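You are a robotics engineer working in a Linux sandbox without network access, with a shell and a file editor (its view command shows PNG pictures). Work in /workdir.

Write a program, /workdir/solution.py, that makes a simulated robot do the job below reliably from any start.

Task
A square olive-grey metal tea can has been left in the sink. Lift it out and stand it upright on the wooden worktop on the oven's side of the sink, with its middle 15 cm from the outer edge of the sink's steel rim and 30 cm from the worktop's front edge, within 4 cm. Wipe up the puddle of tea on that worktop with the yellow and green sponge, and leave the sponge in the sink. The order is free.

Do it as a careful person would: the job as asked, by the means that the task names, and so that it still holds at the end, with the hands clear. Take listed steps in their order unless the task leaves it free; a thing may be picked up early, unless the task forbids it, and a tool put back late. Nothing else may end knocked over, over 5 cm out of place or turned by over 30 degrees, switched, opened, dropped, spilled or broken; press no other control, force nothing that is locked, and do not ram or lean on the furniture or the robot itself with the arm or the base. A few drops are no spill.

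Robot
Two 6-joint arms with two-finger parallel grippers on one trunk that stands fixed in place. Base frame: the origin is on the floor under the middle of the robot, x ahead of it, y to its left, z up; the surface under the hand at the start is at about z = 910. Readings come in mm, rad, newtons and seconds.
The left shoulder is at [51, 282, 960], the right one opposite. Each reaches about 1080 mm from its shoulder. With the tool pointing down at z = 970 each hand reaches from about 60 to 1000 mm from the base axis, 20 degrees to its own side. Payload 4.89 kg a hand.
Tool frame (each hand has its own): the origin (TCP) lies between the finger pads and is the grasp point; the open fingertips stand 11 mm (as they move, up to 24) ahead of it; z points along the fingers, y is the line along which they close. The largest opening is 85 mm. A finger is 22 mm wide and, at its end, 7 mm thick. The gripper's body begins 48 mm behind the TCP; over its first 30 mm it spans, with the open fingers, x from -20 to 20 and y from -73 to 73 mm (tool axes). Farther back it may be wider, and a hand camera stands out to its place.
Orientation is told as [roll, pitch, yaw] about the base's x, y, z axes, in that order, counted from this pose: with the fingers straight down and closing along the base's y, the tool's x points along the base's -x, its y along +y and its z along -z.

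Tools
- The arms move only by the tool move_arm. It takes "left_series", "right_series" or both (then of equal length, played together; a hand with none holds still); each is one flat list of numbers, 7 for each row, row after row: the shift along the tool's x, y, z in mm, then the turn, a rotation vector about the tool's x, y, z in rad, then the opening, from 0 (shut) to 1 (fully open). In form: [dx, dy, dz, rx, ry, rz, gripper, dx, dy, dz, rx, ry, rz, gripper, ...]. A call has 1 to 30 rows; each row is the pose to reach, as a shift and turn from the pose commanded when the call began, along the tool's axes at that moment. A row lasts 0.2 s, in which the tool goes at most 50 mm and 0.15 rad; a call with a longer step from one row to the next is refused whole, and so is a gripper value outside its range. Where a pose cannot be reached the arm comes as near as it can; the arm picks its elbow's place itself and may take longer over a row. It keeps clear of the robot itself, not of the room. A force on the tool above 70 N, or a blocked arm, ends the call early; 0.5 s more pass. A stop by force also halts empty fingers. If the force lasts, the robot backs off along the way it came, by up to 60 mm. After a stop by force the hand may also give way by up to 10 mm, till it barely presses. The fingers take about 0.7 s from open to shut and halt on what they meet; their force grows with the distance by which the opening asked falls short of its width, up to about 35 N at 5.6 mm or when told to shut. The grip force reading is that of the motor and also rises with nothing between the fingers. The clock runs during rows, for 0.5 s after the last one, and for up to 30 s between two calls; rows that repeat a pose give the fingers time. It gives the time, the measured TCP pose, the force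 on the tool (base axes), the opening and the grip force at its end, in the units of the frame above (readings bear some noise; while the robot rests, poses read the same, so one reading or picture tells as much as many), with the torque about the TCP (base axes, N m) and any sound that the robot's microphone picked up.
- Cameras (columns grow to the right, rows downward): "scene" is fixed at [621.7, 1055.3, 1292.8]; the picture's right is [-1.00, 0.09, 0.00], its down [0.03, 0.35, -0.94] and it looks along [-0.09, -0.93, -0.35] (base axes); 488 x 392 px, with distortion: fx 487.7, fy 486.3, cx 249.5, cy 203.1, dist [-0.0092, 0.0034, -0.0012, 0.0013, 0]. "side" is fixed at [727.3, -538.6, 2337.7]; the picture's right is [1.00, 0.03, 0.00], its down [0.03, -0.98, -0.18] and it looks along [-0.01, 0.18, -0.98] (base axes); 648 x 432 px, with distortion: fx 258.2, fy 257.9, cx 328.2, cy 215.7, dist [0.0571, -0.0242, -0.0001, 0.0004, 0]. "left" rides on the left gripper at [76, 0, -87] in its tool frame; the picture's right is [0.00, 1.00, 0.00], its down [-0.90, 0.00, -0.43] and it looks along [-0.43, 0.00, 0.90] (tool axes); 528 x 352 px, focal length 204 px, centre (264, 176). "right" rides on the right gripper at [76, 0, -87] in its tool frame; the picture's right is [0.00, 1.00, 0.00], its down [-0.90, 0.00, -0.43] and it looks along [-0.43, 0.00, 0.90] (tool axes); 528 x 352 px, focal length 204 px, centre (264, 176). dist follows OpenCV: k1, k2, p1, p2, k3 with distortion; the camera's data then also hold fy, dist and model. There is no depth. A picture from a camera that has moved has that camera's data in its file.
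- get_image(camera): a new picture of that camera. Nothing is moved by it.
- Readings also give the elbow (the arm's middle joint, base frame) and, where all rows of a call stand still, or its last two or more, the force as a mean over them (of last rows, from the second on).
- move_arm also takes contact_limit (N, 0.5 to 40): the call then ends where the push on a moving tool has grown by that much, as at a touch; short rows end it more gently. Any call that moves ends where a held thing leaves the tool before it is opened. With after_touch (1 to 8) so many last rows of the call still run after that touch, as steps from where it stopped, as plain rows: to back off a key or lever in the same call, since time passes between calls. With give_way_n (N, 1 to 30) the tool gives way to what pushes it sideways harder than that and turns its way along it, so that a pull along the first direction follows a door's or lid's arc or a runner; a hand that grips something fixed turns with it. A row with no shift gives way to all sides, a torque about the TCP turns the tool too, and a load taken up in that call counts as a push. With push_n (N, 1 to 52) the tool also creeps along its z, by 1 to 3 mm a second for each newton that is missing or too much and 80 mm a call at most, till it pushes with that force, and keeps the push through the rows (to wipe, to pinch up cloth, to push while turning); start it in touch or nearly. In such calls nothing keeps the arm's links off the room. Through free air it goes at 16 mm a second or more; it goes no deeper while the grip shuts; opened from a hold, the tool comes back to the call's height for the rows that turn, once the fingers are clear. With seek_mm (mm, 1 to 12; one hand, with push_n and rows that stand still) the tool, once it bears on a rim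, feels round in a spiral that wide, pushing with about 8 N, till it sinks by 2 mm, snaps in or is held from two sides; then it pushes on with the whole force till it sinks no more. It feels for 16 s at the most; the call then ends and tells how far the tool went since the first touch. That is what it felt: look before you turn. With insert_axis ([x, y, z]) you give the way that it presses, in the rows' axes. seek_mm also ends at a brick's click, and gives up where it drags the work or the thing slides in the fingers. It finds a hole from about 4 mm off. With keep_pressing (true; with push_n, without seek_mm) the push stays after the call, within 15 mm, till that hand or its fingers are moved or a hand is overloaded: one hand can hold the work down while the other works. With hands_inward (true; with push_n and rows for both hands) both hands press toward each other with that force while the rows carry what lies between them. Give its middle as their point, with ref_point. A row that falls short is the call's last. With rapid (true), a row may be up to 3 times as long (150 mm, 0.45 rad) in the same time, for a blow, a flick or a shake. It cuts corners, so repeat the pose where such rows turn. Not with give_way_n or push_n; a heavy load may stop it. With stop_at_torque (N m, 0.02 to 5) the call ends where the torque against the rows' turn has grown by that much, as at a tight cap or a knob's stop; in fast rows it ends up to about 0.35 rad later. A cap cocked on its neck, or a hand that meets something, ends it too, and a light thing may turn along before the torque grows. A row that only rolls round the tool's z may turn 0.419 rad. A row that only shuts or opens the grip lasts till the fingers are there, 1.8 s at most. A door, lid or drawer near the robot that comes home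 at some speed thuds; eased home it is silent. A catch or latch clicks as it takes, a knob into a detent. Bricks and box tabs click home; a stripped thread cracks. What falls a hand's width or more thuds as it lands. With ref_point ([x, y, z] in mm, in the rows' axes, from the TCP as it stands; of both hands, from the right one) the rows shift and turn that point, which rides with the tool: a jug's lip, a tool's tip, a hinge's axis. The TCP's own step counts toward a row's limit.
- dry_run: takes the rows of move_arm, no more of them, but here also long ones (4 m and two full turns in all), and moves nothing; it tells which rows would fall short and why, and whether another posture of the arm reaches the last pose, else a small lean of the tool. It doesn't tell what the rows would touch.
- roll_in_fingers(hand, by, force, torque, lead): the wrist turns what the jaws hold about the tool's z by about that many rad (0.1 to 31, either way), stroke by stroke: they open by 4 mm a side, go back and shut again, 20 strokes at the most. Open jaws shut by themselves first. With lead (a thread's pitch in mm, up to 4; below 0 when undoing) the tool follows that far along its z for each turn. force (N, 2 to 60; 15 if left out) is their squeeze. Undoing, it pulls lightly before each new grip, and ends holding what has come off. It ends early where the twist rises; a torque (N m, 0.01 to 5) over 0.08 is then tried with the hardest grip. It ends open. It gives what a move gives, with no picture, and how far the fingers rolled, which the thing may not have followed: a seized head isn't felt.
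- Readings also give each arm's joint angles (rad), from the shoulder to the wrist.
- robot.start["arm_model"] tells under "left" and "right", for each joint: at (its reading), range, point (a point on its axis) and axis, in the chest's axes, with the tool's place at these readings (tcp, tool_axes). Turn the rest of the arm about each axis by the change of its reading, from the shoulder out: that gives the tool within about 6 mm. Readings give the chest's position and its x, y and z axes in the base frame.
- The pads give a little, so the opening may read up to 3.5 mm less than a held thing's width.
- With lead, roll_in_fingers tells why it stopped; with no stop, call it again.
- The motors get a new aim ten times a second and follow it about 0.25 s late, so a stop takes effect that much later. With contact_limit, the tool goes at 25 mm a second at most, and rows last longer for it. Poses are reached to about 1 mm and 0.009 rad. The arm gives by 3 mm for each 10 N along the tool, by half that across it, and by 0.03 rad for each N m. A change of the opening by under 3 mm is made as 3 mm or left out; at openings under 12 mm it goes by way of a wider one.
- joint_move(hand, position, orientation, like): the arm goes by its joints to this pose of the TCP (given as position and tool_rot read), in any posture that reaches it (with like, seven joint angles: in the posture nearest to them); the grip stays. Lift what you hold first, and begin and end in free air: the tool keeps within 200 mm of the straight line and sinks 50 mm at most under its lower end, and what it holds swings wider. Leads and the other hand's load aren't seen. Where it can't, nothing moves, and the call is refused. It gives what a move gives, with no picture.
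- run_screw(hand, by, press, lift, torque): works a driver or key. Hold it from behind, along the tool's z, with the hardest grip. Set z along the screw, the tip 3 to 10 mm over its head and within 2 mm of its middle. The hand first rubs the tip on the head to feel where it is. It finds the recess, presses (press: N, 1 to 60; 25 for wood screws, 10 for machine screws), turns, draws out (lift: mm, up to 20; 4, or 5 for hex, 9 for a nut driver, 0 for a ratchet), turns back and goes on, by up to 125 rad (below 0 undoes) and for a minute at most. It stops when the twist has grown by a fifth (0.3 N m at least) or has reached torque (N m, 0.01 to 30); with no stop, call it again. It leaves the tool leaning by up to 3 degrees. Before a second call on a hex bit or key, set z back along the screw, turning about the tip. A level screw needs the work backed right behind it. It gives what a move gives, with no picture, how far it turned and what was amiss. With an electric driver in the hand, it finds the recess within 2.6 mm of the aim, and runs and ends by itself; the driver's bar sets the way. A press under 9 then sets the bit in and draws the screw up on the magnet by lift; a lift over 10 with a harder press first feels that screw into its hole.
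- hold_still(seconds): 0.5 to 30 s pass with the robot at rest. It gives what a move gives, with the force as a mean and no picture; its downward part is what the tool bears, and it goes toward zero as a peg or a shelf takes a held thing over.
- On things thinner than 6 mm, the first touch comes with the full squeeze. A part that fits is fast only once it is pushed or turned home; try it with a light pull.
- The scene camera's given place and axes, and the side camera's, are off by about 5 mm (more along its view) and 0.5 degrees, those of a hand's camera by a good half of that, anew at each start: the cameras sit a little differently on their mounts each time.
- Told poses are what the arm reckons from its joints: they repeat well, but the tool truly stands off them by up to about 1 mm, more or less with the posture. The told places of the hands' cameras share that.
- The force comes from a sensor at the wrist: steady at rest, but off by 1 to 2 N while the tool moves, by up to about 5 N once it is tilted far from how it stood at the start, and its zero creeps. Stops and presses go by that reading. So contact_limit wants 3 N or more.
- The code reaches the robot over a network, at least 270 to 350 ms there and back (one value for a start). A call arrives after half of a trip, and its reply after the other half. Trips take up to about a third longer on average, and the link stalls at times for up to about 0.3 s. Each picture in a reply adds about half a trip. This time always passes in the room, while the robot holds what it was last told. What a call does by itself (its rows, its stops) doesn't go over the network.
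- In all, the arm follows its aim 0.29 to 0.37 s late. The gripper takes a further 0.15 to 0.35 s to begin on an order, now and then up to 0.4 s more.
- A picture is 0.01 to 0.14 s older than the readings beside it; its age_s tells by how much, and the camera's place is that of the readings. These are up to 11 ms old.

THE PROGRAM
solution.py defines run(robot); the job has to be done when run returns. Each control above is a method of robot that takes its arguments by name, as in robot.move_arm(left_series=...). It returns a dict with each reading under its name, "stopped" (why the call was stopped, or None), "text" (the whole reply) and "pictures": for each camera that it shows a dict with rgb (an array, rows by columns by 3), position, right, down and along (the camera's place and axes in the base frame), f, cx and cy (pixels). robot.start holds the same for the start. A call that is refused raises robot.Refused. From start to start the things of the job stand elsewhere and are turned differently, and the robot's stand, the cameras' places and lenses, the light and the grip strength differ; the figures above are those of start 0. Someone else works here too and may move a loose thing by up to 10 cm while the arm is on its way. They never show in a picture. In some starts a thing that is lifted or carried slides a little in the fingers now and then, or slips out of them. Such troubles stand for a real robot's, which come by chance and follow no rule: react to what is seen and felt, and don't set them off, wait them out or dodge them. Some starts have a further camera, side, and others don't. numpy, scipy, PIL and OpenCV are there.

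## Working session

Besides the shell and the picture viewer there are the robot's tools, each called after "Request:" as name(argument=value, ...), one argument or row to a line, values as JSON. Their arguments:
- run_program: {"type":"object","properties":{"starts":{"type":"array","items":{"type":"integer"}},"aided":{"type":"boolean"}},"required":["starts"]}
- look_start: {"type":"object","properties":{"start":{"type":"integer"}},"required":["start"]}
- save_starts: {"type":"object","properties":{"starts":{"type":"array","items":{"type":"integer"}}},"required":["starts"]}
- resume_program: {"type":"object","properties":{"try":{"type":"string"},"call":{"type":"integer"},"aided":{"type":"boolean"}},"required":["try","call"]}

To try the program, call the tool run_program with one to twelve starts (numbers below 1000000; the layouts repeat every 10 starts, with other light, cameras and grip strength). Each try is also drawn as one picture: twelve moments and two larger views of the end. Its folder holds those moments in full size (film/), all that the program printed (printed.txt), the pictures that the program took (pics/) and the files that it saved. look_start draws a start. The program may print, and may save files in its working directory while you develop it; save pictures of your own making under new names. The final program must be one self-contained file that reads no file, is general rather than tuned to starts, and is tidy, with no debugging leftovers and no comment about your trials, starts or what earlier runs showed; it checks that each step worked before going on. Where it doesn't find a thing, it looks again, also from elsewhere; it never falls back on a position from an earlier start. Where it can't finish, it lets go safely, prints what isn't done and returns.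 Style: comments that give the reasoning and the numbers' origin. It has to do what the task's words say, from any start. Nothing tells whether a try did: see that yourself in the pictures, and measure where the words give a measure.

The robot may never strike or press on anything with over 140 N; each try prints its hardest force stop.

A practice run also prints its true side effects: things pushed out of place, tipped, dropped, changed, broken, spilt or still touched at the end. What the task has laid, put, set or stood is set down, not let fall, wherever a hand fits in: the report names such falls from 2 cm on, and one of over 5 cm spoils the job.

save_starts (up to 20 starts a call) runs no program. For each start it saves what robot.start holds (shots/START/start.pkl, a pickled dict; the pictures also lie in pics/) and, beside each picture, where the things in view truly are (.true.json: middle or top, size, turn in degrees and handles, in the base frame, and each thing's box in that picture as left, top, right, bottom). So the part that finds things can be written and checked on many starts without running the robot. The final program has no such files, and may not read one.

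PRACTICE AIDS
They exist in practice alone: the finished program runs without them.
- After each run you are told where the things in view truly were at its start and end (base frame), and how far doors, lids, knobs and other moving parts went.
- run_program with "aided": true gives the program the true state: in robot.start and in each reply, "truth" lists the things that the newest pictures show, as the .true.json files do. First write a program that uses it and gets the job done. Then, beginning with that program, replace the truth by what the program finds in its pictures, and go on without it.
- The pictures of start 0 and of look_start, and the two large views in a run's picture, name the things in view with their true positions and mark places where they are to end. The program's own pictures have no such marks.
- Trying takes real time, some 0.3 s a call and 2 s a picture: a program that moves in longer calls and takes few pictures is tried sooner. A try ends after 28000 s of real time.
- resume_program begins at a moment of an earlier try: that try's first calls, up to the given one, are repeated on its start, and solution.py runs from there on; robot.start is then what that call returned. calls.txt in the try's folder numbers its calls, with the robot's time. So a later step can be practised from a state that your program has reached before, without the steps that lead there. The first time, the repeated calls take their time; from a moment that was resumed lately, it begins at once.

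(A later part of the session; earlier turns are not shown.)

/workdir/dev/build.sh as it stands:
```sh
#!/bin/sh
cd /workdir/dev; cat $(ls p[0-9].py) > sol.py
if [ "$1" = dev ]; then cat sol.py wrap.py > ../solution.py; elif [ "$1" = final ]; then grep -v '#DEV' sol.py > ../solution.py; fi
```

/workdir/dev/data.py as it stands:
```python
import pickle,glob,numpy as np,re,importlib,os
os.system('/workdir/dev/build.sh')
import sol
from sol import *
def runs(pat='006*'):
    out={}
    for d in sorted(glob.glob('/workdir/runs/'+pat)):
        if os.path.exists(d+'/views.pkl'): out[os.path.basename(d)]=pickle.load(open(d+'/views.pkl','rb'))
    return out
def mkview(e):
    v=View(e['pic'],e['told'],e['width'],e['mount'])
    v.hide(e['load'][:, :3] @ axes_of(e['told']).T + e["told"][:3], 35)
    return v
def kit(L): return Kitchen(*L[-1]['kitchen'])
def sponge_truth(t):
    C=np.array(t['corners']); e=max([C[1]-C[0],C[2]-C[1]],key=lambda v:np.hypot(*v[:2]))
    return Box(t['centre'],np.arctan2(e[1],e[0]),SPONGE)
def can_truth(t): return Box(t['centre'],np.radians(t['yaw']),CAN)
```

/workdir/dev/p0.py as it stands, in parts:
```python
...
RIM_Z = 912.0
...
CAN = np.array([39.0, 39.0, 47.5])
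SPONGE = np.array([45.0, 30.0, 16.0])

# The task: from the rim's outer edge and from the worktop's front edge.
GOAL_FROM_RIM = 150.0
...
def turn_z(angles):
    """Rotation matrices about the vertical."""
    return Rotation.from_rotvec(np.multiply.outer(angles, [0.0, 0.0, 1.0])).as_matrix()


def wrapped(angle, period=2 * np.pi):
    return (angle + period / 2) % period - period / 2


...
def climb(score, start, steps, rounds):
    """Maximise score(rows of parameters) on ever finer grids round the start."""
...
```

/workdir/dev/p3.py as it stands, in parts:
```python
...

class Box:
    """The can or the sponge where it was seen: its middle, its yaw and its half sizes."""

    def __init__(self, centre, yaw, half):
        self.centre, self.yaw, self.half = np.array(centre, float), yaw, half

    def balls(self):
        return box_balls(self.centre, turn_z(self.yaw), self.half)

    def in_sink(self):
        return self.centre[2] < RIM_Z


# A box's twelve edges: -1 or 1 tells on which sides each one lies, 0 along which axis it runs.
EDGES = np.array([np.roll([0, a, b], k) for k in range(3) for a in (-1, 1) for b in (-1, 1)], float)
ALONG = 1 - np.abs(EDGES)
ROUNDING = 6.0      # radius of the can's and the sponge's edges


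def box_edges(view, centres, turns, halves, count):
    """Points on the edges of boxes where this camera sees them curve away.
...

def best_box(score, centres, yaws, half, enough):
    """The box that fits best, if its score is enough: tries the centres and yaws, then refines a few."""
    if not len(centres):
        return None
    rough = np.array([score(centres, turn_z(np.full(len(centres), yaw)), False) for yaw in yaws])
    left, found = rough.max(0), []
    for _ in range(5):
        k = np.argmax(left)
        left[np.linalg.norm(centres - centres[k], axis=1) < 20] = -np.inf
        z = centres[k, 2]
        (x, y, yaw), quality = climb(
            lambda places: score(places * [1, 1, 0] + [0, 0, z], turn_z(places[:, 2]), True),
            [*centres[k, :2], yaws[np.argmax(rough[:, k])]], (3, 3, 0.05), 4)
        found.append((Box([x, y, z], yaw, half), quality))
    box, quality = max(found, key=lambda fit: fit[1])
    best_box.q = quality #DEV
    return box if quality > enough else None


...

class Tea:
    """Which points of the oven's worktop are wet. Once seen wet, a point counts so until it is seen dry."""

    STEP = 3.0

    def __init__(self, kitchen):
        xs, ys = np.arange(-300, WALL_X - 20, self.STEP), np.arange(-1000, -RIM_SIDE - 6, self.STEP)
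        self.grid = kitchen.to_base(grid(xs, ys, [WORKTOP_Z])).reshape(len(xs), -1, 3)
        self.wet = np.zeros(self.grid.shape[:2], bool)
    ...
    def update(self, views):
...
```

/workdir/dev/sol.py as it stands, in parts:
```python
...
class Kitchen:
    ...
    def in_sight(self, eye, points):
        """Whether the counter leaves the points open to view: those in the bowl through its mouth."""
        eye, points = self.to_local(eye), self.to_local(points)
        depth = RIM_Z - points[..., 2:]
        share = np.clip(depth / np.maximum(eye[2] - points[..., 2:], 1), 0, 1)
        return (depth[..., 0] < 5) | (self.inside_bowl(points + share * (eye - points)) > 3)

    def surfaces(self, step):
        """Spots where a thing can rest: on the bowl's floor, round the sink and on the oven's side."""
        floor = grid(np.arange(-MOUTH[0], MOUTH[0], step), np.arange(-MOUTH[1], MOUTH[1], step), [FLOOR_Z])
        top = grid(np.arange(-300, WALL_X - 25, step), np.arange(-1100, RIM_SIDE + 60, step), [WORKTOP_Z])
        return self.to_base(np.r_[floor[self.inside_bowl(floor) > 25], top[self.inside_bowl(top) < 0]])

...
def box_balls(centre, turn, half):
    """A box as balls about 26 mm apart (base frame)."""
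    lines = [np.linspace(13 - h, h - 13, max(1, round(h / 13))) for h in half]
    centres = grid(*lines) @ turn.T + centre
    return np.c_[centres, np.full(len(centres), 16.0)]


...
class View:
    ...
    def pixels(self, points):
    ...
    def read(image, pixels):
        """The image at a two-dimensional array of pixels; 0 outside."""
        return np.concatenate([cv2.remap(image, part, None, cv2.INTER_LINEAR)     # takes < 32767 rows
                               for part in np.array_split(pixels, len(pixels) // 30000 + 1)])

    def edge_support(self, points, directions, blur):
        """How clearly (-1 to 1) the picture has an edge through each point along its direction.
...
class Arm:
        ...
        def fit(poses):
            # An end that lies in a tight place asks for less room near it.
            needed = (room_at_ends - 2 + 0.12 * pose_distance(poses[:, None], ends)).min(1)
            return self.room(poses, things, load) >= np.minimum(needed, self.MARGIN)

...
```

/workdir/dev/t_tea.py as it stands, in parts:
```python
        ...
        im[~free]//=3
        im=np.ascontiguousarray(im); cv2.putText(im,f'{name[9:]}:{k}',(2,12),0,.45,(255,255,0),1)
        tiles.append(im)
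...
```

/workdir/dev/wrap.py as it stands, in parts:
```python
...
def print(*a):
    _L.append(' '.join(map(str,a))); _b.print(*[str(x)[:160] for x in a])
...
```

Request:
run_program(
  starts=[0,1,2,4,6,8],
  aided=true,
)

```text
start 0: the program ran to its end; ended at 475 s after 220 calls; force stops 0; side effects: olive tin tipped; olive tin was dropped, not set down; picture: runs/011_start0/film.png
truly, at the start (base frame, mm): olive tea tin middle [578.0, 302.0, 787.0], turned 177.0 degrees; right kitchen unit worktop top [638.0, -547.0, 910.0], turned -90.0 degrees; sponge middle [624.0, -180.0, 926.0]; sink bowl inside top [643.0, 350.0, 740.0], turned -90.0 degrees; tap spout middle [800.0, 350.0, 1182.0], turned to 0.0 degrees (shut 0.0, open 60.0); tap lever middle [878.0, 290.0, 982.0], turned to -0.0 degrees (shut 0.0, open 40.0)
truly, at the end (base frame, mm): olive tea tin middle [605.0, 343.0, 778.0], turned -95.0 degrees; right kitchen unit worktop top [638.0, -547.0, 910.0], turned -90.0 degrees; sponge middle [706.0, 231.0, 756.0]; sink bowl inside top [643.0, 350.0, 740.0], turned -90.0 degrees; oven temperature dial middle [315.0, -485.0, 806.0], turned to 0.0 degrees (shut 0.0, open 260.0); tea towel middle [500.0, -682.0, 913.0], its own corners [[667.0, -796.0, 911.0], [665.0, -791.0, 913.0], [658.0, -792.0, 914.0], [654.0, -792.0, 916.0]], 26% lying open; bar of soap middle [510.0, 760.0, 925.0], turned 100.0 degrees
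truly, parts that move: tap spout turns from 0 (shut) to 60 (open) degrees: 0 at the start, 0 to 0 on the way, 0 at the end; tap lever turns from 0 (shut) to 40 (open) degrees: -0 at the start, -0 to -0 on the way, -0 at the end; oven mode dial turns from 0 (shut) to 270 (open) degrees: 0 at the start, 0 to 0 on the way, 0 at the end; oven door turns from 0 (shut) to 88 (open) degrees: -0 at the start, -0 to -0 on the way, -0 at the end; oven temperature dial turns from 0 (shut) to 260 (open) degrees: 0 at the start, 0 to 0 on the way, 0 at the end
DROP at [ -19. -317. 1027.] -> [-52. -43. 798.] {'tilt': 73}
Trouble: the left hand has lost what it held
The can is 11 mm from where it was expected.
Trouble: the can isn't where it was
Trouble: a finger met the can
The can is 12 mm from where it was expected.
Trouble: the can isn't where it was
The can is 11 mm from where it was expected.
Trouble: the can isn't where it was
The can is 11 mm from where it was expected.
Trouble: the can isn't where it was
Trouble: the can isn't where it was
The can is 9 mm from where it was expected.
Trouble: the can isn't where it was
The can is 12 mm from where it was expected.
Trouble: the can isn't where it was
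The can is 12 mm from where it was expected.
Trouble: the can isn't where it was
Trouble: the can isn't where it was
Trouble: a finger met the can
The can is 11 mm from where it was expected.
Trouble: the can isn't where it was
Trouble: the can isn't where it was
The can is 9 mm from where it was expected.
Trouble: the can isn't where it was
Not done: standing the can in its place.
calls 220 t 474.9 cpu 42 wipes 1 goal [627. -70. 910.] sinkq 0.3

start 1: the program ran to its end; ended at 364 s after 194 calls; force stops 0; side effects: olive tin tipped; olive tin was dropped, not set down; picture: runs/011_start1/film.png
truly, at the start (base frame, mm): olive tea tin middle [636.0, 400.0, 787.0], turned 111.0 degrees; right kitchen unit worktop top [688.0, -547.0, 910.0], turned -90.0 degrees; sponge middle [660.0, -503.0, 926.0]; sink bowl inside top [693.0, 350.0, 740.0], turned -90.0 degrees; tap spout middle [850.0, 350.0, 1182.0], turned to 0.0 degrees (shut 0.0, open 60.0); tea towel middle [550.0, -681.0, 913.0], its own corners [[717.0, -795.0, 911.0], [715.0, -791.0, 913.0], [709.0, -792.0, 914.0], [704.0, -792.0, 916.0]], 26% lying open; oven mode dial middle [365.0, -145.0, 806.0], turned to 0.0 degrees (shut 0.0, open 270.0); tap lever middle [928.0, 291.0, 982.0], turned to -0.0 degrees (shut 0.0, open 40.0)
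truly, at the end (base frame, mm): olive tea tin middle [738.0, 222.0, 778.0], turned 90.0 degrees; right kitchen unit worktop top [688.0, -547.0, 910.0], turned -90.0 degrees; sponge middle [638.0, 231.0, 756.0]; sink bowl inside top [693.0, 350.0, 740.0], turned -90.0 degrees; oven temperature dial middle [365.0, -485.0, 806.0], turned to 0.0 degrees (shut 0.0, open 260.0); tea towel middle [550.0, -681.0, 913.0], its own corners [[717.0, -795.0, 911.0], [715.0, -791.0, 913.0], [709.0, -792.0, 914.0], [704.0, -792.0, 916.0]], 26% lying open
truly, parts that move: tap spout turns from 0 (shut) to 60 (open) degrees: 0 at the start, 0 to 0 on the way, 0 at the end; oven mode dial turns from 0 (shut) to 270 (open) degrees: 0 at the start, 0 to 0 on the way, 0 at the end; tap lever turns from 0 (shut) to 40 (open) degrees: -0 at the start, -0 to -0 on the way, -0 at the end; oven door turns from 0 (shut) to 88 (open) degrees: -0 at the start, -0 to -0 on the way, -0 at the end; oven temperature dial turns from 0 (shut) to 260 (open) degrees: 0 at the start, 0 to 0 on the way, 0 at the end
DROP at [ -40. -178. 1010.] -> [  51. -131.  780.] {'tilt': 87}
Trouble: the left hand has lost what it held
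Trouble: the can isn't where it was
Trouble: the can isn't where it was
Trouble: the can isn't where it was
Trouble: the can isn't where it was
Trouble: the can isn't where it was
Trouble: the can isn't where it was
Trouble: the can isn't where it was
Trouble: the can isn't where it was
Trouble: the can isn't where it was
The can is 14 mm from where it was expected.
Trouble: the can isn't where it was
Trouble: the can isn't where it was
Trouble: the can isn't where it was
Trouble: the can isn't where it was
Trouble: the can isn't where it was
Not done: standing the can in its place.
calls 194 t 363.6 cpu 32 wipes 1 goal [680. -67. 910.] sinkq 0.29

start 2: the program ran to its end; ended at 393 s after 191 calls; force stops 0; side effects: olive tin tipped; olive tin was dropped, not set down; picture: runs/011_start2/film.png
truly, at the start (base frame, mm): olive tea tin middle [606.0, 409.0, 787.0], turned 140.0 degrees; right kitchen unit worktop top [688.0, -547.0, 910.0], turned -90.0 degrees; sponge middle [757.0, -268.0, 926.0]; sink bowl inside top [693.0, 350.0, 740.0], turned -90.0 degrees; tap spout middle [850.0, 350.0, 1182.0], turned to 0.0 degrees (shut 0.0, open 60.0); oven mode dial middle [365.0, -145.0, 806.0], turned to 0.0 degrees (shut 0.0, open 270.0)
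truly, at the end (base frame, mm): olive tea tin middle [719.0, 266.0, 778.0], turned 115.0 degrees; right kitchen unit worktop top [688.0, -547.0, 910.0], turned -90.0 degrees; sponge middle [591.0, 216.0, 756.0]; sink bowl inside top [693.0, 350.0, 740.0], turned -90.0 degrees; oven temperature dial middle [365.0, -485.0, 806.0], turned to 0.0 degrees (shut 0.0, open 260.0); tea towel middle [550.0, -682.0, 913.0], its own corners [[717.0, -796.0, 911.0], [715.0, -791.0, 913.0], [708.0, -792.0, 914.0], [704.0, -792.0, 916.0]], 26% lying open
truly, parts that move: tap spout turns from 0 (shut) to 60 (open) degrees: 0 at the start, 0 to 0 on the way, 0 at the end; oven mode dial turns from 0 (shut) to 270 (open) degrees: 0 at the start, 0 to 0 on the way, 0 at the end; oven temperature dial turns from 0 (shut) to 260 (open) degrees: 0 at the start, 0 to 0 on the way, 0 at the end; tap lever turns from 0 (shut) to 40 (open) degrees: -0 at the start, -0 to -0 on the way, -0 at the end
The can is 87 mm from where it was expected.
DROP at [-52. -68. 953.] -> [ 29. -82. 778.] {'tilt': 89}
Trouble: the left hand has lost what it held
Trouble: the can isn't where it was
Trouble: the can isn't where it was
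Trouble: the can isn't where it was
Trouble: the can isn't where it was
Trouble: the can isn't where it was
Trouble: the can isn't where it was
Trouble: the can isn't where it was
Trouble: the can isn't where it was
Trouble: the can isn't where it was
Trouble: the can isn't where it was
Trouble: the can isn't where it was
Trouble: the can isn't where it was
Trouble: the can isn't where it was
Trouble: the can isn't where it was
Not done: standing the can in its place.
calls 191 t 392.8 cpu 35 wipes 1 goal [678. -72. 910.] sinkq 0.27

start 4: the program ran to its end; ended at 412 s after 195 calls; force stops 0; side effects: olive tin tipped; olive tin was dropped, not set down; picture: runs/011_start4/film.png
truly, at the start (base frame, mm): olive tea tin middle [669.0, 419.0, 787.0], turned 26.0 degrees; right kitchen unit worktop top [688.0, -497.0, 910.0], turned -90.0 degrees; sponge middle [444.0, -363.0, 926.0]; sink bowl inside top [693.0, 400.0, 740.0], turned -90.0 degrees; tap spout middle [850.0, 400.0, 1182.0], turned to 0.0 degrees (shut 0.0, open 60.0); oven mode dial middle [365.0, -95.0, 806.0], turned to 0.0 degrees (shut 0.0, open 270.0)
truly, at the end (base frame, mm): olive tea tin middle [619.0, 285.0, 778.0], turned 18.0 degrees; right kitchen unit worktop top [688.0, -497.0, 910.0], turned -90.0 degrees; sponge middle [778.0, 276.0, 756.0]; sink bowl inside top [693.0, 400.0, 740.0], turned -90.0 degrees; oven temperature dial middle [365.0, -435.0, 806.0], turned to 0.0 degrees (shut 0.0, open 260.0); tea towel middle [550.0, -632.0, 913.0], its own corners [[717.0, -746.0, 911.0], [715.0, -741.0, 913.0], [708.0, -742.0, 914.0], [704.0, -742.0, 916.0]], 26% lying open
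truly, parts that move: tap spout turns from 0 (shut) to 60 (open) degrees: 0 at the start, 0 to 0 on the way, 0 at the end; oven mode dial turns from 0 (shut) to 270 (open) degrees: 0 at the start, 0 to 0 on the way, 0 at the end; oven temperature dial turns from 0 (shut) to 260 (open) degrees: 0 at the start, 0 to 0 on the way, 0 at the end; tap lever turns from 0 (shut) to 40 (open) degrees: -0 at the start, -0 to -0 on the way, -0 at the end; oven door turns from 0 (shut) to 88 (open) degrees: -0 at the start, -0 to -0 on the way, -0 at the end
DROP at [ -13. -116.  976.] -> [ -67. -113.  778.] {'tilt': 89}
Trouble: the left hand has lost what it held
Trouble: the can isn't where it was
Trouble: the can isn't where it was
Trouble: the can isn't where it was
Trouble: the can isn't where it was
Trouble: the can isn't where it was
Trouble: the can isn't where it was
Trouble: the can isn't where it was
Trouble: the can isn't where it was
Trouble: the can isn't where it was
Trouble: the can isn't where it was
Trouble: the can isn't where it was
The can is 12 mm from where it was expected.
Trouble: the can isn't where it was
Trouble: the can isn't where it was
The can is 15 mm from where it was expected.
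Trouble: the can isn't where it was
Not done: standing the can in its place.
calls 195 t 411.5 cpu 38 wipes 1 goal [680. -22. 910.] sinkq 0.27

start 6: the program ran to its end; ended at 387 s after 193 calls; force stops 0; side effects: olive tin tipped; olive tin was dropped, not set down; picture: runs/011_start6/film.png
truly, at the start (base frame, mm): olive tea tin middle [844.0, 227.0, 787.0], turned 47.0 degrees; right kitchen unit worktop top [738.0, -547.0, 910.0], turned -90.0 degrees; sponge middle [816.0, -351.0, 926.0]; sink bowl inside top [743.0, 350.0, 740.0], turned -90.0 degrees; tap spout middle [900.0, 350.0, 1182.0], turned to 0.0 degrees (shut 0.0, open 60.0); oven mode dial middle [415.0, -145.0, 806.0], turned to 0.0 degrees (shut 0.0, open 270.0)
truly, at the end (base frame, mm): olive tea tin middle [804.0, 241.0, 778.0], turned 109.0 degrees; right kitchen unit worktop top [738.0, -547.0, 910.0], turned -90.0 degrees; sponge middle [651.0, 233.0, 756.0]; sink bowl inside top [743.0, 350.0, 740.0], turned -90.0 degrees; oven temperature dial middle [415.0, -485.0, 806.0], turned to 0.0 degrees (shut 0.0, open 260.0)
truly, parts that move: tap spout turns from 0 (shut) to 60 (open) degrees: 0 at the start, 0 to 0 on the way, 0 at the end; oven mode dial turns from 0 (shut) to 270 (open) degrees: 0 at the start, 0 to 0 on the way, 0 at the end; oven temperature dial turns from 0 (shut) to 260 (open) degrees: 0 at the start, 0 to 0 on the way, 0 at the end; tap lever turns from 0 (shut) to 40 (open) degrees: -0 at the start, -0 to -0 on the way, -0 at the end; oven door turns from 0 (shut) to 88 (open) degrees: -0 at the start, -0 to -0 on the way, -0 at the end
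DROP at [  33. -201. 1028.] -> [  63. -112.  778.] {'tilt': 89}
Trouble: the left hand has lost what it held
Trouble: the can isn't where it was
Trouble: the can isn't where it was
Trouble: the can isn't where it was
Trouble: the can isn't where it was
Trouble: the can isn't where it was
Trouble: the can isn't where it was
Trouble: the can isn't where it was
Trouble: the can isn't where it was
Trouble: the can isn't where it was
Trouble: the can isn't where it was
Trouble: the can isn't where it was
Trouble: the can isn't where it was
Trouble: the can isn't where it was
Trouble: the can isn't where it was
Not done: standing the can in its place.
calls 193 t 386.5 cpu 31 wipes 1 goal [730. -67. 910.] sinkq 0.25

start 8: the program ran to its end; ended at 206 s after 96 calls; force stops 0; side effects: none; picture: runs/011_start8/film.png
truly, at the start (base frame, mm): olive tea tin middle [616.0, -238.0, 787.0], turned 11.0 degrees; right kitchen unit worktop top [738.0, -1197.0, 910.0], turned -90.0 degrees; sponge middle [731.0, -1050.0, 926.0]; sink bowl inside top [743.0, -300.0, 740.0], turned -90.0 degrees; bar of soap middle [610.0, 110.0, 925.0], turned 100.0 degrees; kettle switch middle [673.0, 293.0, 948.0], turned to 0.0 degrees (shut 0.0, open 14.0); oven mode dial middle [415.0, -795.0, 806.0], turned to 0.0 degrees (shut 0.0, open 270.0)
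truly, at the end (base frame, mm): olive tea tin middle [729.0, -723.0, 957.0], turned 45.0 degrees; right kitchen unit worktop top [738.0, -1197.0, 910.0], turned -90.0 degrees; sponge middle [834.0, -221.0, 756.0]; sink bowl inside top [743.0, -300.0, 740.0], turned -90.0 degrees; mug middle [570.0, 470.0, 957.0], turned 90.0 degrees
truly, parts that move: kettle switch turns from 0 (shut) to 14 (open) degrees: 0 at the start, 0 to 0 on the way, 0 at the end; oven mode dial turns from 0 (shut) to 270 (open) degrees: 0 at the start, 0 to 0 on the way, 0 at the end; tap spout turns from 0 (shut) to 60 (open) degrees: 0 at the start, 0 to 0 on the way, 0 at the end; tap lever turns from 0 (shut) to 40 (open) degrees: -0 at the start, -0 to -0 on the way, -0 at the end; oven temperature dial turns from 0 (shut) to 260 (open) degrees: 0 at the start, 0 to 0 on the way, 0 at the end; oven door turns from 0 (shut) to 88 (open) degrees: -0 at the start, -0 to -0 on the way, -0 at the end; left kitchen unit sink cupboard door turns from 0 (shut) to 94 (open) degrees: 0 at the start, 0 to 0 on the way, 0 at the end; right kitchen unit sink cupboard door turns from 0 (shut) to 94 (open) degrees: 0 at the start, 0 to 0 on the way, 0 at the end
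DROP at [ -98. -106.  877.] -> [-111. -102.  787.] {'tilt': 0}
Trouble: the right hand has lost what it held
DROP at [ -89. -132.  942.] -> [-115.  -92.  787.] {'tilt': 0}
Trouble: the right hand has lost what it held
Trouble: the right hand has lost what it held
The job is done.
calls 96 t 206.1 cpu 16 wipes 1 goal [ 731. -721.  910.] sinkq 0.36
```

```bash
cd /workdir/dev && cat > t_ly.py <<'E'
from data import *
import sys
R=runs(sys.argv[1]); tiles=[]
for name,L in R.items():
    ks=[k for k,e in enumerate(L) if e['truth']['olive tea tin']['tilt']>80]
    if ks: print(name,ks[0],len(L),L[ks[0]]['truth']['olive tea tin'],L[-1]['truth']['olive tea tin'])
    for k in ks[:6]:
        e=L[k]; v=mkview(e); t=e['truth']['olive tea tin']; c=np.array(t['centre'])
        px=v.pixels(c); r=int(204*85/np.linalg.norm(c-v.position))
        im=cv2.getRectSubPix(np.ascontiguousarray(e['pic']['rgb']),(2*r,2*r),tuple(map(float,px)))
        im=cv2.resize(im,(300,300),interpolation=cv2.INTER_CUBIC); im=(255*(im/255)**.7).astype(np.uint8)
        cv2.putText(im,f'{name[9:]}:{k}',(2,12),0,.45,(255,255,0),1); tiles.append(im)
cols=6
while len(tiles)%cols: tiles.append(0*tiles[0])
cv2.imwrite('c.png',np.vstack([np.hstack(tiles[k:k+cols]) for k in range(0,len(tiles),cols)])[...,::-1])
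E
python t_ly.py '011*'
```

```text
011_start0 10 73 {'name': 'olive tea tin', 'centre': [605.0, 343.0, 778.0], 'size': [78.0, 78.0, 95.0], 'yaw': -95.0, 'tilt': 89, 'foot_top_z': [738.0, 818.0]} {'name': 'olive tea tin', 'centre': [605.0, 343.0, 778.0], 'size': [78.0, 78.0, 95.0], 'yaw': -95.0, 'tilt': 89, 'foot_top_z': [738.0, 818.0]}
011_start1 10 67 {'name': 'olive tea tin', 'centre': [738.0, 222.0, 778.0], 'size': [78.0, 78.0, 95.0], 'yaw': 90.0, 'tilt': 89, 'foot_top_z': [738.0, 818.0]} {'name': 'olive tea tin', 'centre': [738.0, 222.0, 778.0], 'size': [78.0, 78.0, 95.0], 'yaw': 90.0, 'tilt': 89, 'foot_top_z': [738.0, 818.0]}
011_start2 11 67 {'name': 'olive tea tin', 'centre': [719.0, 266.0, 778.0], 'size': [78.0, 78.0, 95.0], 'yaw': 115.0, 'tilt': 89, 'foot_top_z': [738.0, 818.0]} {'name': 'olive tea tin', 'centre': [719.0, 266.0, 778.0], 'size': [78.0, 78.0, 95.0], 'yaw': 115.0, 'tilt': 89, 'foot_top_z': [738.0, 818.0]}
011_start4 10 68 {'name': 'olive tea tin', 'centre': [619.0, 285.0, 778.0], 'size': [78.0, 78.0, 95.0], 'yaw': 18.0, 'tilt': 89, 'foot_top_z': [738.0, 818.0]} {'name': 'olive tea tin', 'centre': [619.0, 285.0, 778.0], 'size': [78.0, 78.0, 95.0], 'yaw': 18.0, 'tilt': 89, 'foot_top_z': [738.0, 818.0]}
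011_start6 10 66 {'name': 'olive tea tin', 'centre': [804.0, 241.0, 778.0], 'size': [78.0, 78.0, 95.0], 'yaw': 109.0, 'tilt': 89, 'foot_top_z': [738.0, 818.0]} {'name': 'olive tea tin', 'centre': [804.0, 241.0, 778.0], 'size': [78.0, 78.0, 95.0], 'yaw': 109.0, 'tilt': 89, 'foot_top_z': [738.0, 818.0]}
```

View /workdir/dev/c.png

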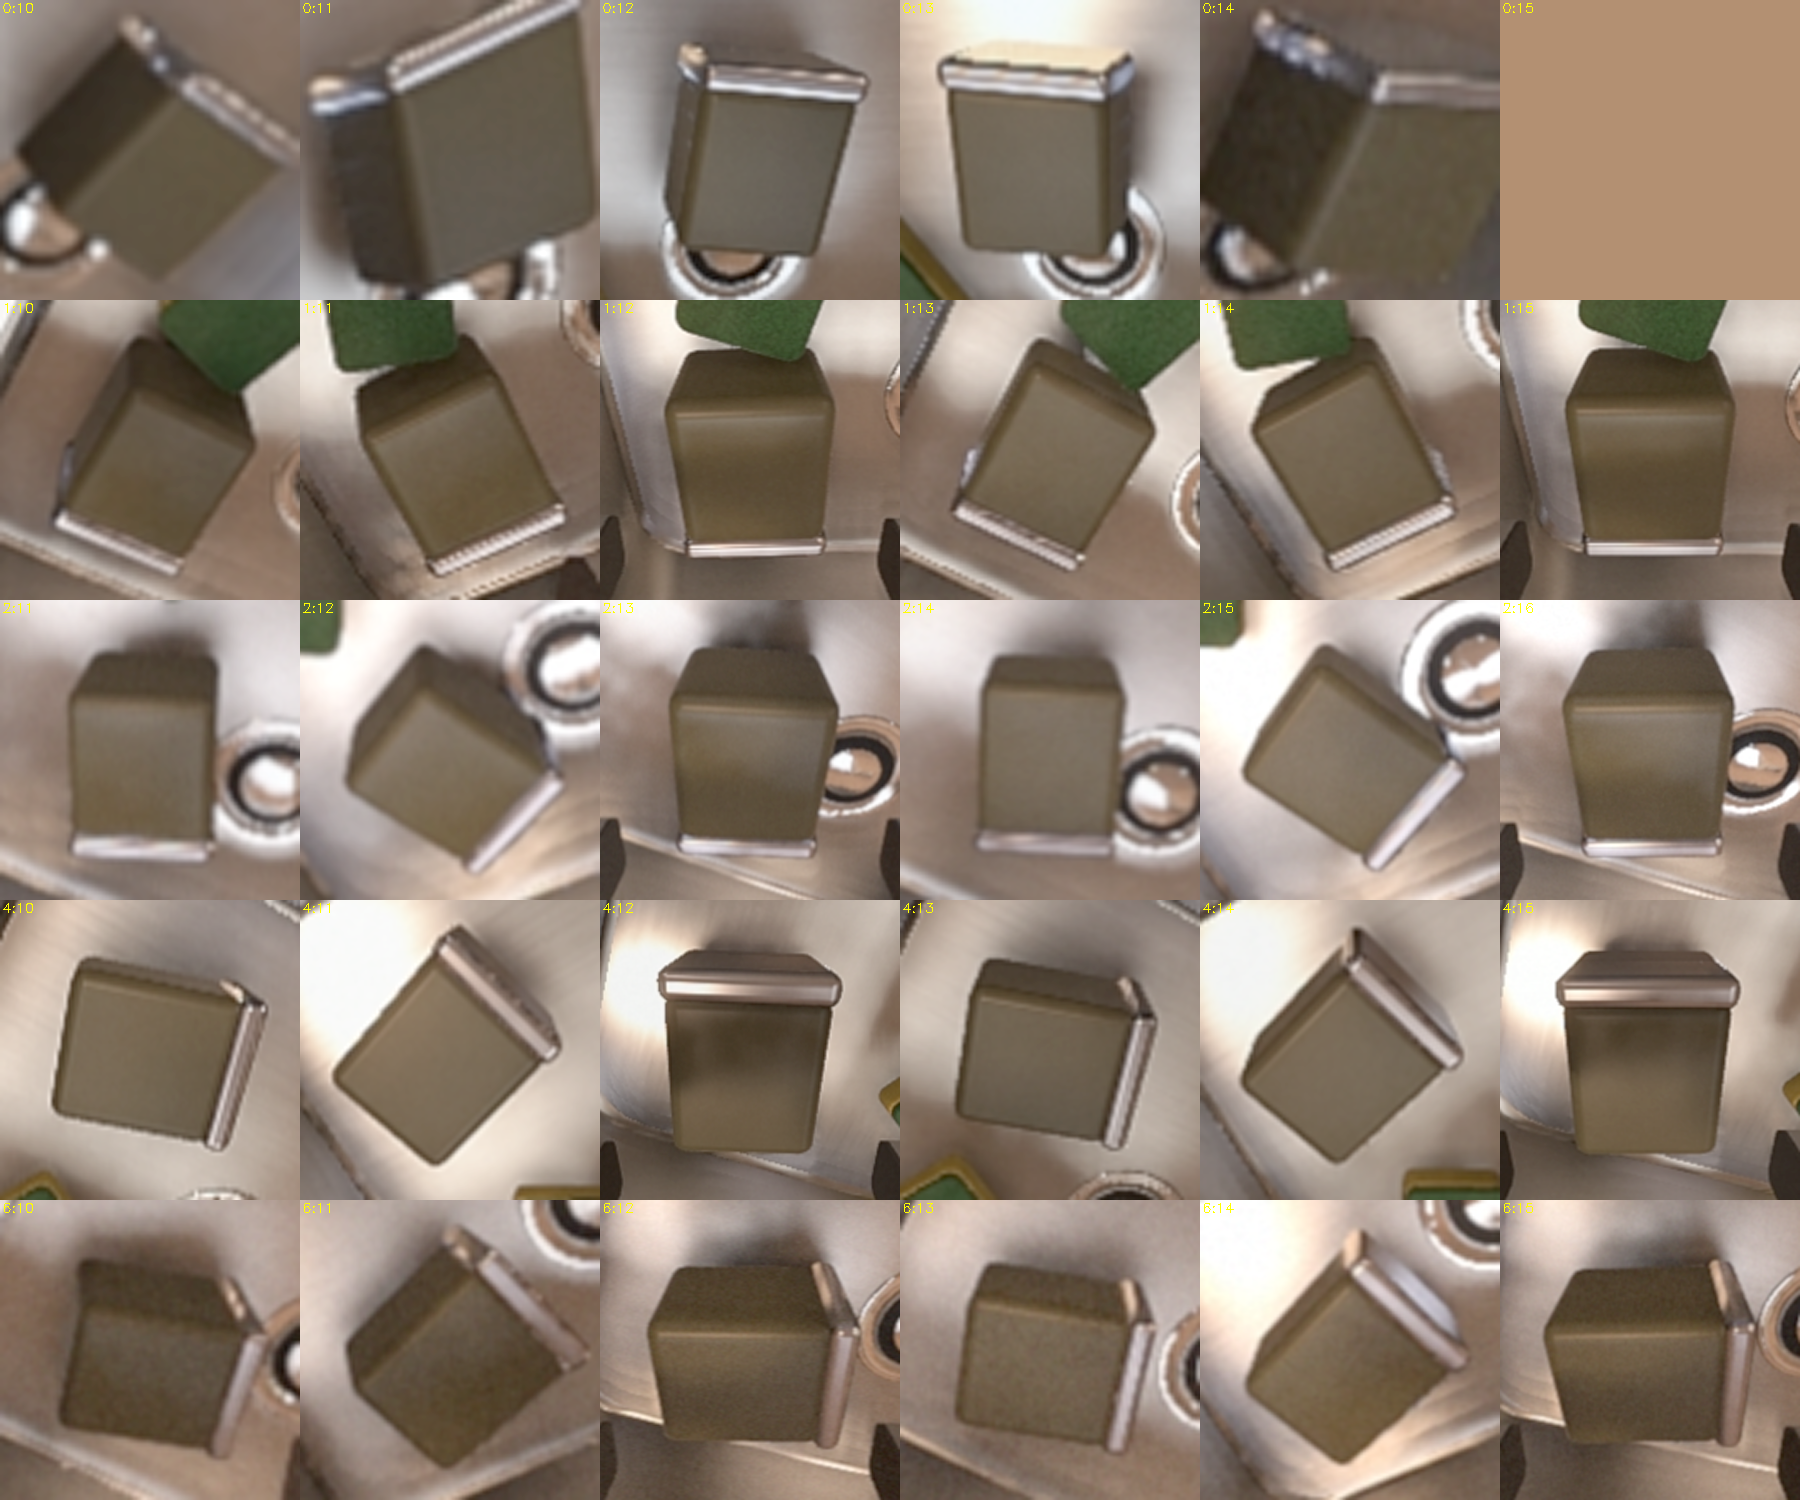

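```bash
cd /workdir/dev && mkdir -p v1 && cp p?.py v1/ && python - <<'E'
def sub(f,a,b):
    s=open(f).read(); assert s.count(a)==1,(f,a,s.count(a)); open(f,'w').write(s.replace(a,b))
sub('p0.py','''def wrapped(''','''def turn_y(angle):
    return Rotation.from_rotvec([0.0, angle, 0.0]).as_matrix()


def wrapped(''')
sub('p0.py','''SPONGE = np.array([45.0, 30.0, 16.0])
''','''SPONGE = np.array([45.0, 30.0, 16.0])
UPRIGHT, LYING, UPSIDE_DOWN = 0.0, np.pi / 2, np.pi     # tilts; the can may land in any after a slip
''')
s=open('p3.py').read()
a=s.index('class Box:'); b=s.index("# A box's twelve edges")
s=s[:a]+'''class Box:
    """The can or the sponge, by the middle of its foot, its yaw, its half sizes and its tilt.

    The tilt is about its own y, so a lying can has its lid toward its yaw.
    """

    def __init__(self, foot, yaw, half, tilt=UPRIGHT):
        self.yaw, self.half, self.tilt = yaw, half, tilt
        self.height = 2 * half[0 if tilt == LYING else 2]
        self.centre = np.add(foot, [0, 0, self.height / 2])

    def balls(self):
        return box_balls(self.centre, turn_z(self.yaw) @ turn_y(self.tilt), self.half)

    def in_sink(self):
        return self.centre[2] < RIM_Z


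'''+s[b:]
a=s.index('def best_box'); b=s.index("class Tea:")
s=s[:a]+'''def best_box(score, spots, half, tilt, yaws):
    """The box with this tilt that fits best, and its score: tries the spots and yaws, then refines a few."""
    if not len(spots):
        return None, 0.0
    raised = Box(np.zeros(3), 0, half, tilt).centre

    def scores(feet, yaws, fine):
        return score(feet + raised, turn_z(yaws) @ turn_y(tilt), fine)

    rough = np.array([scores(spots, np.full(len(spots), yaw), False) for yaw in yaws])
    left, found = rough.max(0), []
    for _ in range(5):
        k = np.argmax(left)
        left[np.linalg.norm(spots - spots[k], axis=1) < 20] = -np.inf
        z = spots[k, 2]
        (x, y, yaw), quality = climb(lambda places: scores(places * [1, 1, 0] + [0, 0, z], places[:, 2], True),
                                     [*spots[k, :2], yaws[np.argmax(rough[:, k])]], (3, 3, 0.05), 4)
        found.append((Box([x, y, z], yaw, half, tilt), quality))
    return max(found, key=lambda fit: fit[1])


SIDES = np.array([(1, 0, 0), (0, 1, 0), (-1, 0, 0), (0, -1, 0)], float)
W=dict(seam=1.0,plain=0.5,body=0.5,dark=0.0) #DEV

def find_can(views, kitchen, spots, fallen):
    """The can, if it is on one of the spots: by its edges, since its lid mirrors all sorts of colours."""
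    of_lid = EDGES[:, 2] > 0
    halves = CAN - np.where(of_lid[:, None], [0.5, 0.5, 0], [2.7, 2.7, 0])  # the lid laps over the body
    # Pairs of points on each side: on the lid's band, which is 11 mm high, and on the body next to it.
    seam = np.array([[37 * side + np.cross(side, [0, 0, way]) + [0, 0, z] for side in SIDES for way in (-20, 0, 20)]
                     for z in (41, 27)])

    def score(centres, turns, fine):
        count, total, weight = (8 if fine else 3), 0, 0
        for view in views:
            points, directions, _, shown = box_edges(view, centres, turns, halves, count)
            support, free = view.edge_support(points, directions, 0.5 if fine else 1.5)
            # The dark body's edges show less well, and not at all between two of its faces.
            weights = np.where(np.repeat(of_lid, count), shown > 0, W['body'] * (shown == 1)) / count
            weights = weights * free * kitchen.in_sight(view.position, points)
            total, weight = total + (support * weights).sum(1), weight + weights.sum(1)
            # The band is brighter than the body, which tells the can's ends apart. A side counts
            # as much as it faces the camera.
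            band, body = seam[:, None] @ turns.transpose(0, 2, 1) + centres[:, None]
            rays = view.position - band
            facing = (rays * (np.repeat(SIDES, 3, 0) @ turns.transpose(0, 2, 1))).sum(2) / np.linalg.norm(rays, axis=2)
            pixels = view.pixels(band), view.pixels(body)
            step = (view.read(view.log, pixels[0]) - view.read(view.log, pixels[1]))[..., 2]
            weights = (np.clip(2 * facing, 0, 1) * kitchen.in_sight(view.position, body)
                       * (np.minimum(*[view.read(view.free, at) for at in pixels]) > 0.99)) / 3 * W['seam']
            total, weight = total + (np.clip(step, -0.7, 0.7) * weights).sum(1), weight + weights.sum(1)
        return total / (weight + 1.5)       # so that an edge or two alone can't score high

    spots = spots[np.any([view.read(view.free, view.pixels(spots[None] + [0, 0, 45]))[0] > 0 for view in views], 0)]
    fits = [best_box(score, spots, CAN, tilt, np.radians(np.arange(0, 360 if tilt == LYING else 90, 11.25)))
            for tilt in ((UPRIGHT, LYING, UPSIDE_DOWN) if fallen else (UPRIGHT,))]
    box, quality = max(fits, key=lambda fit: fit[1])
    best_box.q = quality; best_box.fits = fits #DEV
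    # The can scores about 0.5; the drain and the bowl's corners come to 0.3.
    return box if quality > 0.33 else None


def find_sponge(views, kitchen, spots, fallen):
    """The sponge, if it lies on one of the spots: the box whose outline just holds its colours."""
    coloured = [np.clip((view.green - 0.12) / 0.1, 0, 1) for view in views]

    def score(centres, turns, fine):
        total, weight = 0, 0
        for view, colour in zip(views, coloured):
            points, _, outward, shown = box_edges(view, centres, turns, SPONGE, 6)
            inner, outer = (view.pixels(points + way * outward * (3 if fine else 7)) for way in (-1, 1))
            weights = ((shown == 1) * kitchen.in_sight(view.position, points)
                       * (np.minimum(view.read(view.free, inner), view.read(view.free, outer)) > 0.99)) / 6
            step = view.read(colour, inner) - view.read(colour, outer)
            total, weight = total + (step * weights).sum(1), weight + weights.sum(1)
        return total / (weight + 1.5)

    middles = spots[None] + [0, 0, SPONGE[2]]
    likely = np.any([view.read(view.green * view.free, view.pixels(middles))[0] > 0.2 for view in views], axis=0)
    box, quality = best_box(score, spots[likely], SPONGE, UPRIGHT, np.radians(np.arange(0, 180, 15)))
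    best_box.q = quality #DEV
    return box if quality > 0.35 else None


'''+s[b:]
open('p3.py','w').write(s)
E
cat > t_ly2.py <<'E'
from data import *
import sys,time,json
if len(sys.argv)>3: sol.W.update(json.loads(sys.argv[3]))
R=runs(sys.argv[1]); tiles=[]
for name,L in R.items():
    K=kit(L); S=K.surfaces(8)
    if sys.argv[2]=='lying':
        k0=[k for k,e in enumerate(L) if e['truth']['olive tea tin']['tilt']>80]
        if not k0: continue
        k=k0[0]; sets=[[k,k+1],[k+2],[k+3,k+4],[k+5]]
    else:
        sets=[[2,3],[9]]
    for ks in sets:
        t=L[ks[-1]]['truth']['olive tea tin']; c=np.array(t['centre']); t0=time.time()
        b=find_can([mkview(L[k]) for k in ks],K,S[np.linalg.norm((S-c)[:,:2],axis=1)<110],True)
        print(name[4:],ks,t['tilt'],t['yaw'],' | '.join(f"{q:.2f} {np.linalg.norm((b.centre-c)[:2]):.0f} {np.degrees(b.yaw):.0f}" if b else '-' for b,q in best_box.fits),f'{time.time()-t0:.0f}s',flush=True)
E
./build.sh; (python t_ly2.py '011*' lying > o_a.txt & sleep 2; python t_ly2.py '006*' up > o_b.txt; wait); cat o_a.txt o_b.txt
```

```text
start0 [10, 11] 89 -95.0 0.43 12 83 | 0.49 1 174 | 0.40 11 83 2s
start0 [12] 89 -95.0 0.40 1 -4 | 0.40 20 6 | 0.37 7 -4 1s
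start0 [13, 14] 89 -95.0 0.30 3 -7 | 0.45 2 175 | 0.30 12 85 2s
start0 [15] 89 -95.0 - | - | - 0s
start1 [10, 11] 89 90.0 0.40 13 1 | 0.53 2 0 | 0.39 109 72 2s
start1 [12] 89 90.0 0.32 17 1 | 0.53 2 0 | 0.29 10 78 1s
start1 [13, 14] 89 90.0 0.44 11 -2 | 0.51 3 0 | 0.38 10 4 2s
start1 [15] 89 90.0 0.32 12 1 | 0.54 2 0 | 0.30 11 3 1s
start2 [11, 12] 89 115.0 0.41 12 28 | 0.55 1 25 | 0.42 9 29 2s
start2 [13] 89 115.0 0.24 14 32 | 0.44 0 25 | 0.26 20 55 1s
start2 [14, 15] 89 115.0 0.39 10 24 | 0.55 2 23 | 0.45 8 24 2s
start2 [16] 89 115.0 0.25 13 31 | 0.46 0 25 | 0.25 23 51 1s
start4 [10, 11] 89 18.0 0.39 8 20 | 0.60 2 108 | 0.43 10 20 2s
start4 [12] 89 18.0 0.32 10 18 | 0.59 2 108 | 0.25 13 17 1s
start4 [13, 14] 89 18.0 0.38 4 17 | 0.60 2 110 | 0.43 10 17 2s
start4 [15] 89 18.0 0.32 11 18 | 0.56 3 108 | 0.27 10 18 1s
start6 [10, 11] 89 109.0 0.34 12 19 | 0.53 2 109 | 0.40 5 28 2s
start6 [12] 89 109.0 0.27 8 28 | 0.52 1 108 | 0.30 11 22 1s
start6 [13, 14] 89 109.0 0.34 8 29 | 0.59 2 110 | 0.38 10 19 2s
start6 [15] 89 109.0 0.28 9 20 | 0.53 1 109 | 0.29 10 22 1s
start1 [2, 3] 0 111.0 0.57 2 19 | 0.29 14 289 | 0.56 3 21 2s
start1 [9] 0 111.0 - | - | - 0s
start10 [2, 3] 0 177.0 0.60 1 -3 | 0.35 13 182 | 0.51 2 -4 2s
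start10 [9] 0 177.0 0.06 90 78 | 0.08 88 88 | 0.06 72 8 0s
start11 [2, 3] 0 111.0 0.58 3 21 | 0.28 14 290 | 0.56 2 22 2s
start11 [9] 0 111.0 - | - | - 0s
start16 [2, 3] 0 47.0 0.56 1 50 | 0.38 16 143 | 0.50 0 48 2s
start16 [9] 0 47.0 - | - | - 0s
start19 [2, 3] 0 -40.0 0.53 2 51 | 0.32 15 142 | 0.48 2 50 2s
start19 [9] 0 -40.0 - | - | - 0s
start2 [2, 3] 0 140.0 0.54 1 49 | 0.36 8 323 | 0.42 2 49 2s
start2 [9] 0 140.0 - | - | - 0s
start4 [2, 3] 0 26.0 0.57 3 27 | 0.34 9 211 | 0.48 1 27 2s
start4 [9] 0 26.0 - | - | - 0s
start5 [2, 3] 0 105.0 0.54 3 14 | 0.40 12 108 | 0.43 3 14 2s
start5 [9] 0 105.0 - | - | - 0s
start6 [2, 3] 0 47.0 0.56 2 49 | 0.37 15 143 | 0.52 2 48 2s
start6 [9] 0 47.0 - | - | - 0s
start7 [2, 3] 0 -74.0 0.53 1 16 | 0.29 14 194 | 0.34 3 13 2s
start7 [9] 0 -74.0 - | - | - 0s
start8 [2, 3] 0 11.0 0.61 2 12 | 0.36 10 103 | 0.54 1 14 2s
start8 [9] 0 11.0 - | - | - 0s
start9 [2, 3] 0 -40.0 0.50 1 49 | 0.33 13 142 | 0.42 2 49 2s
start9 [9] 0 -40.0 - | - | - 0s
```

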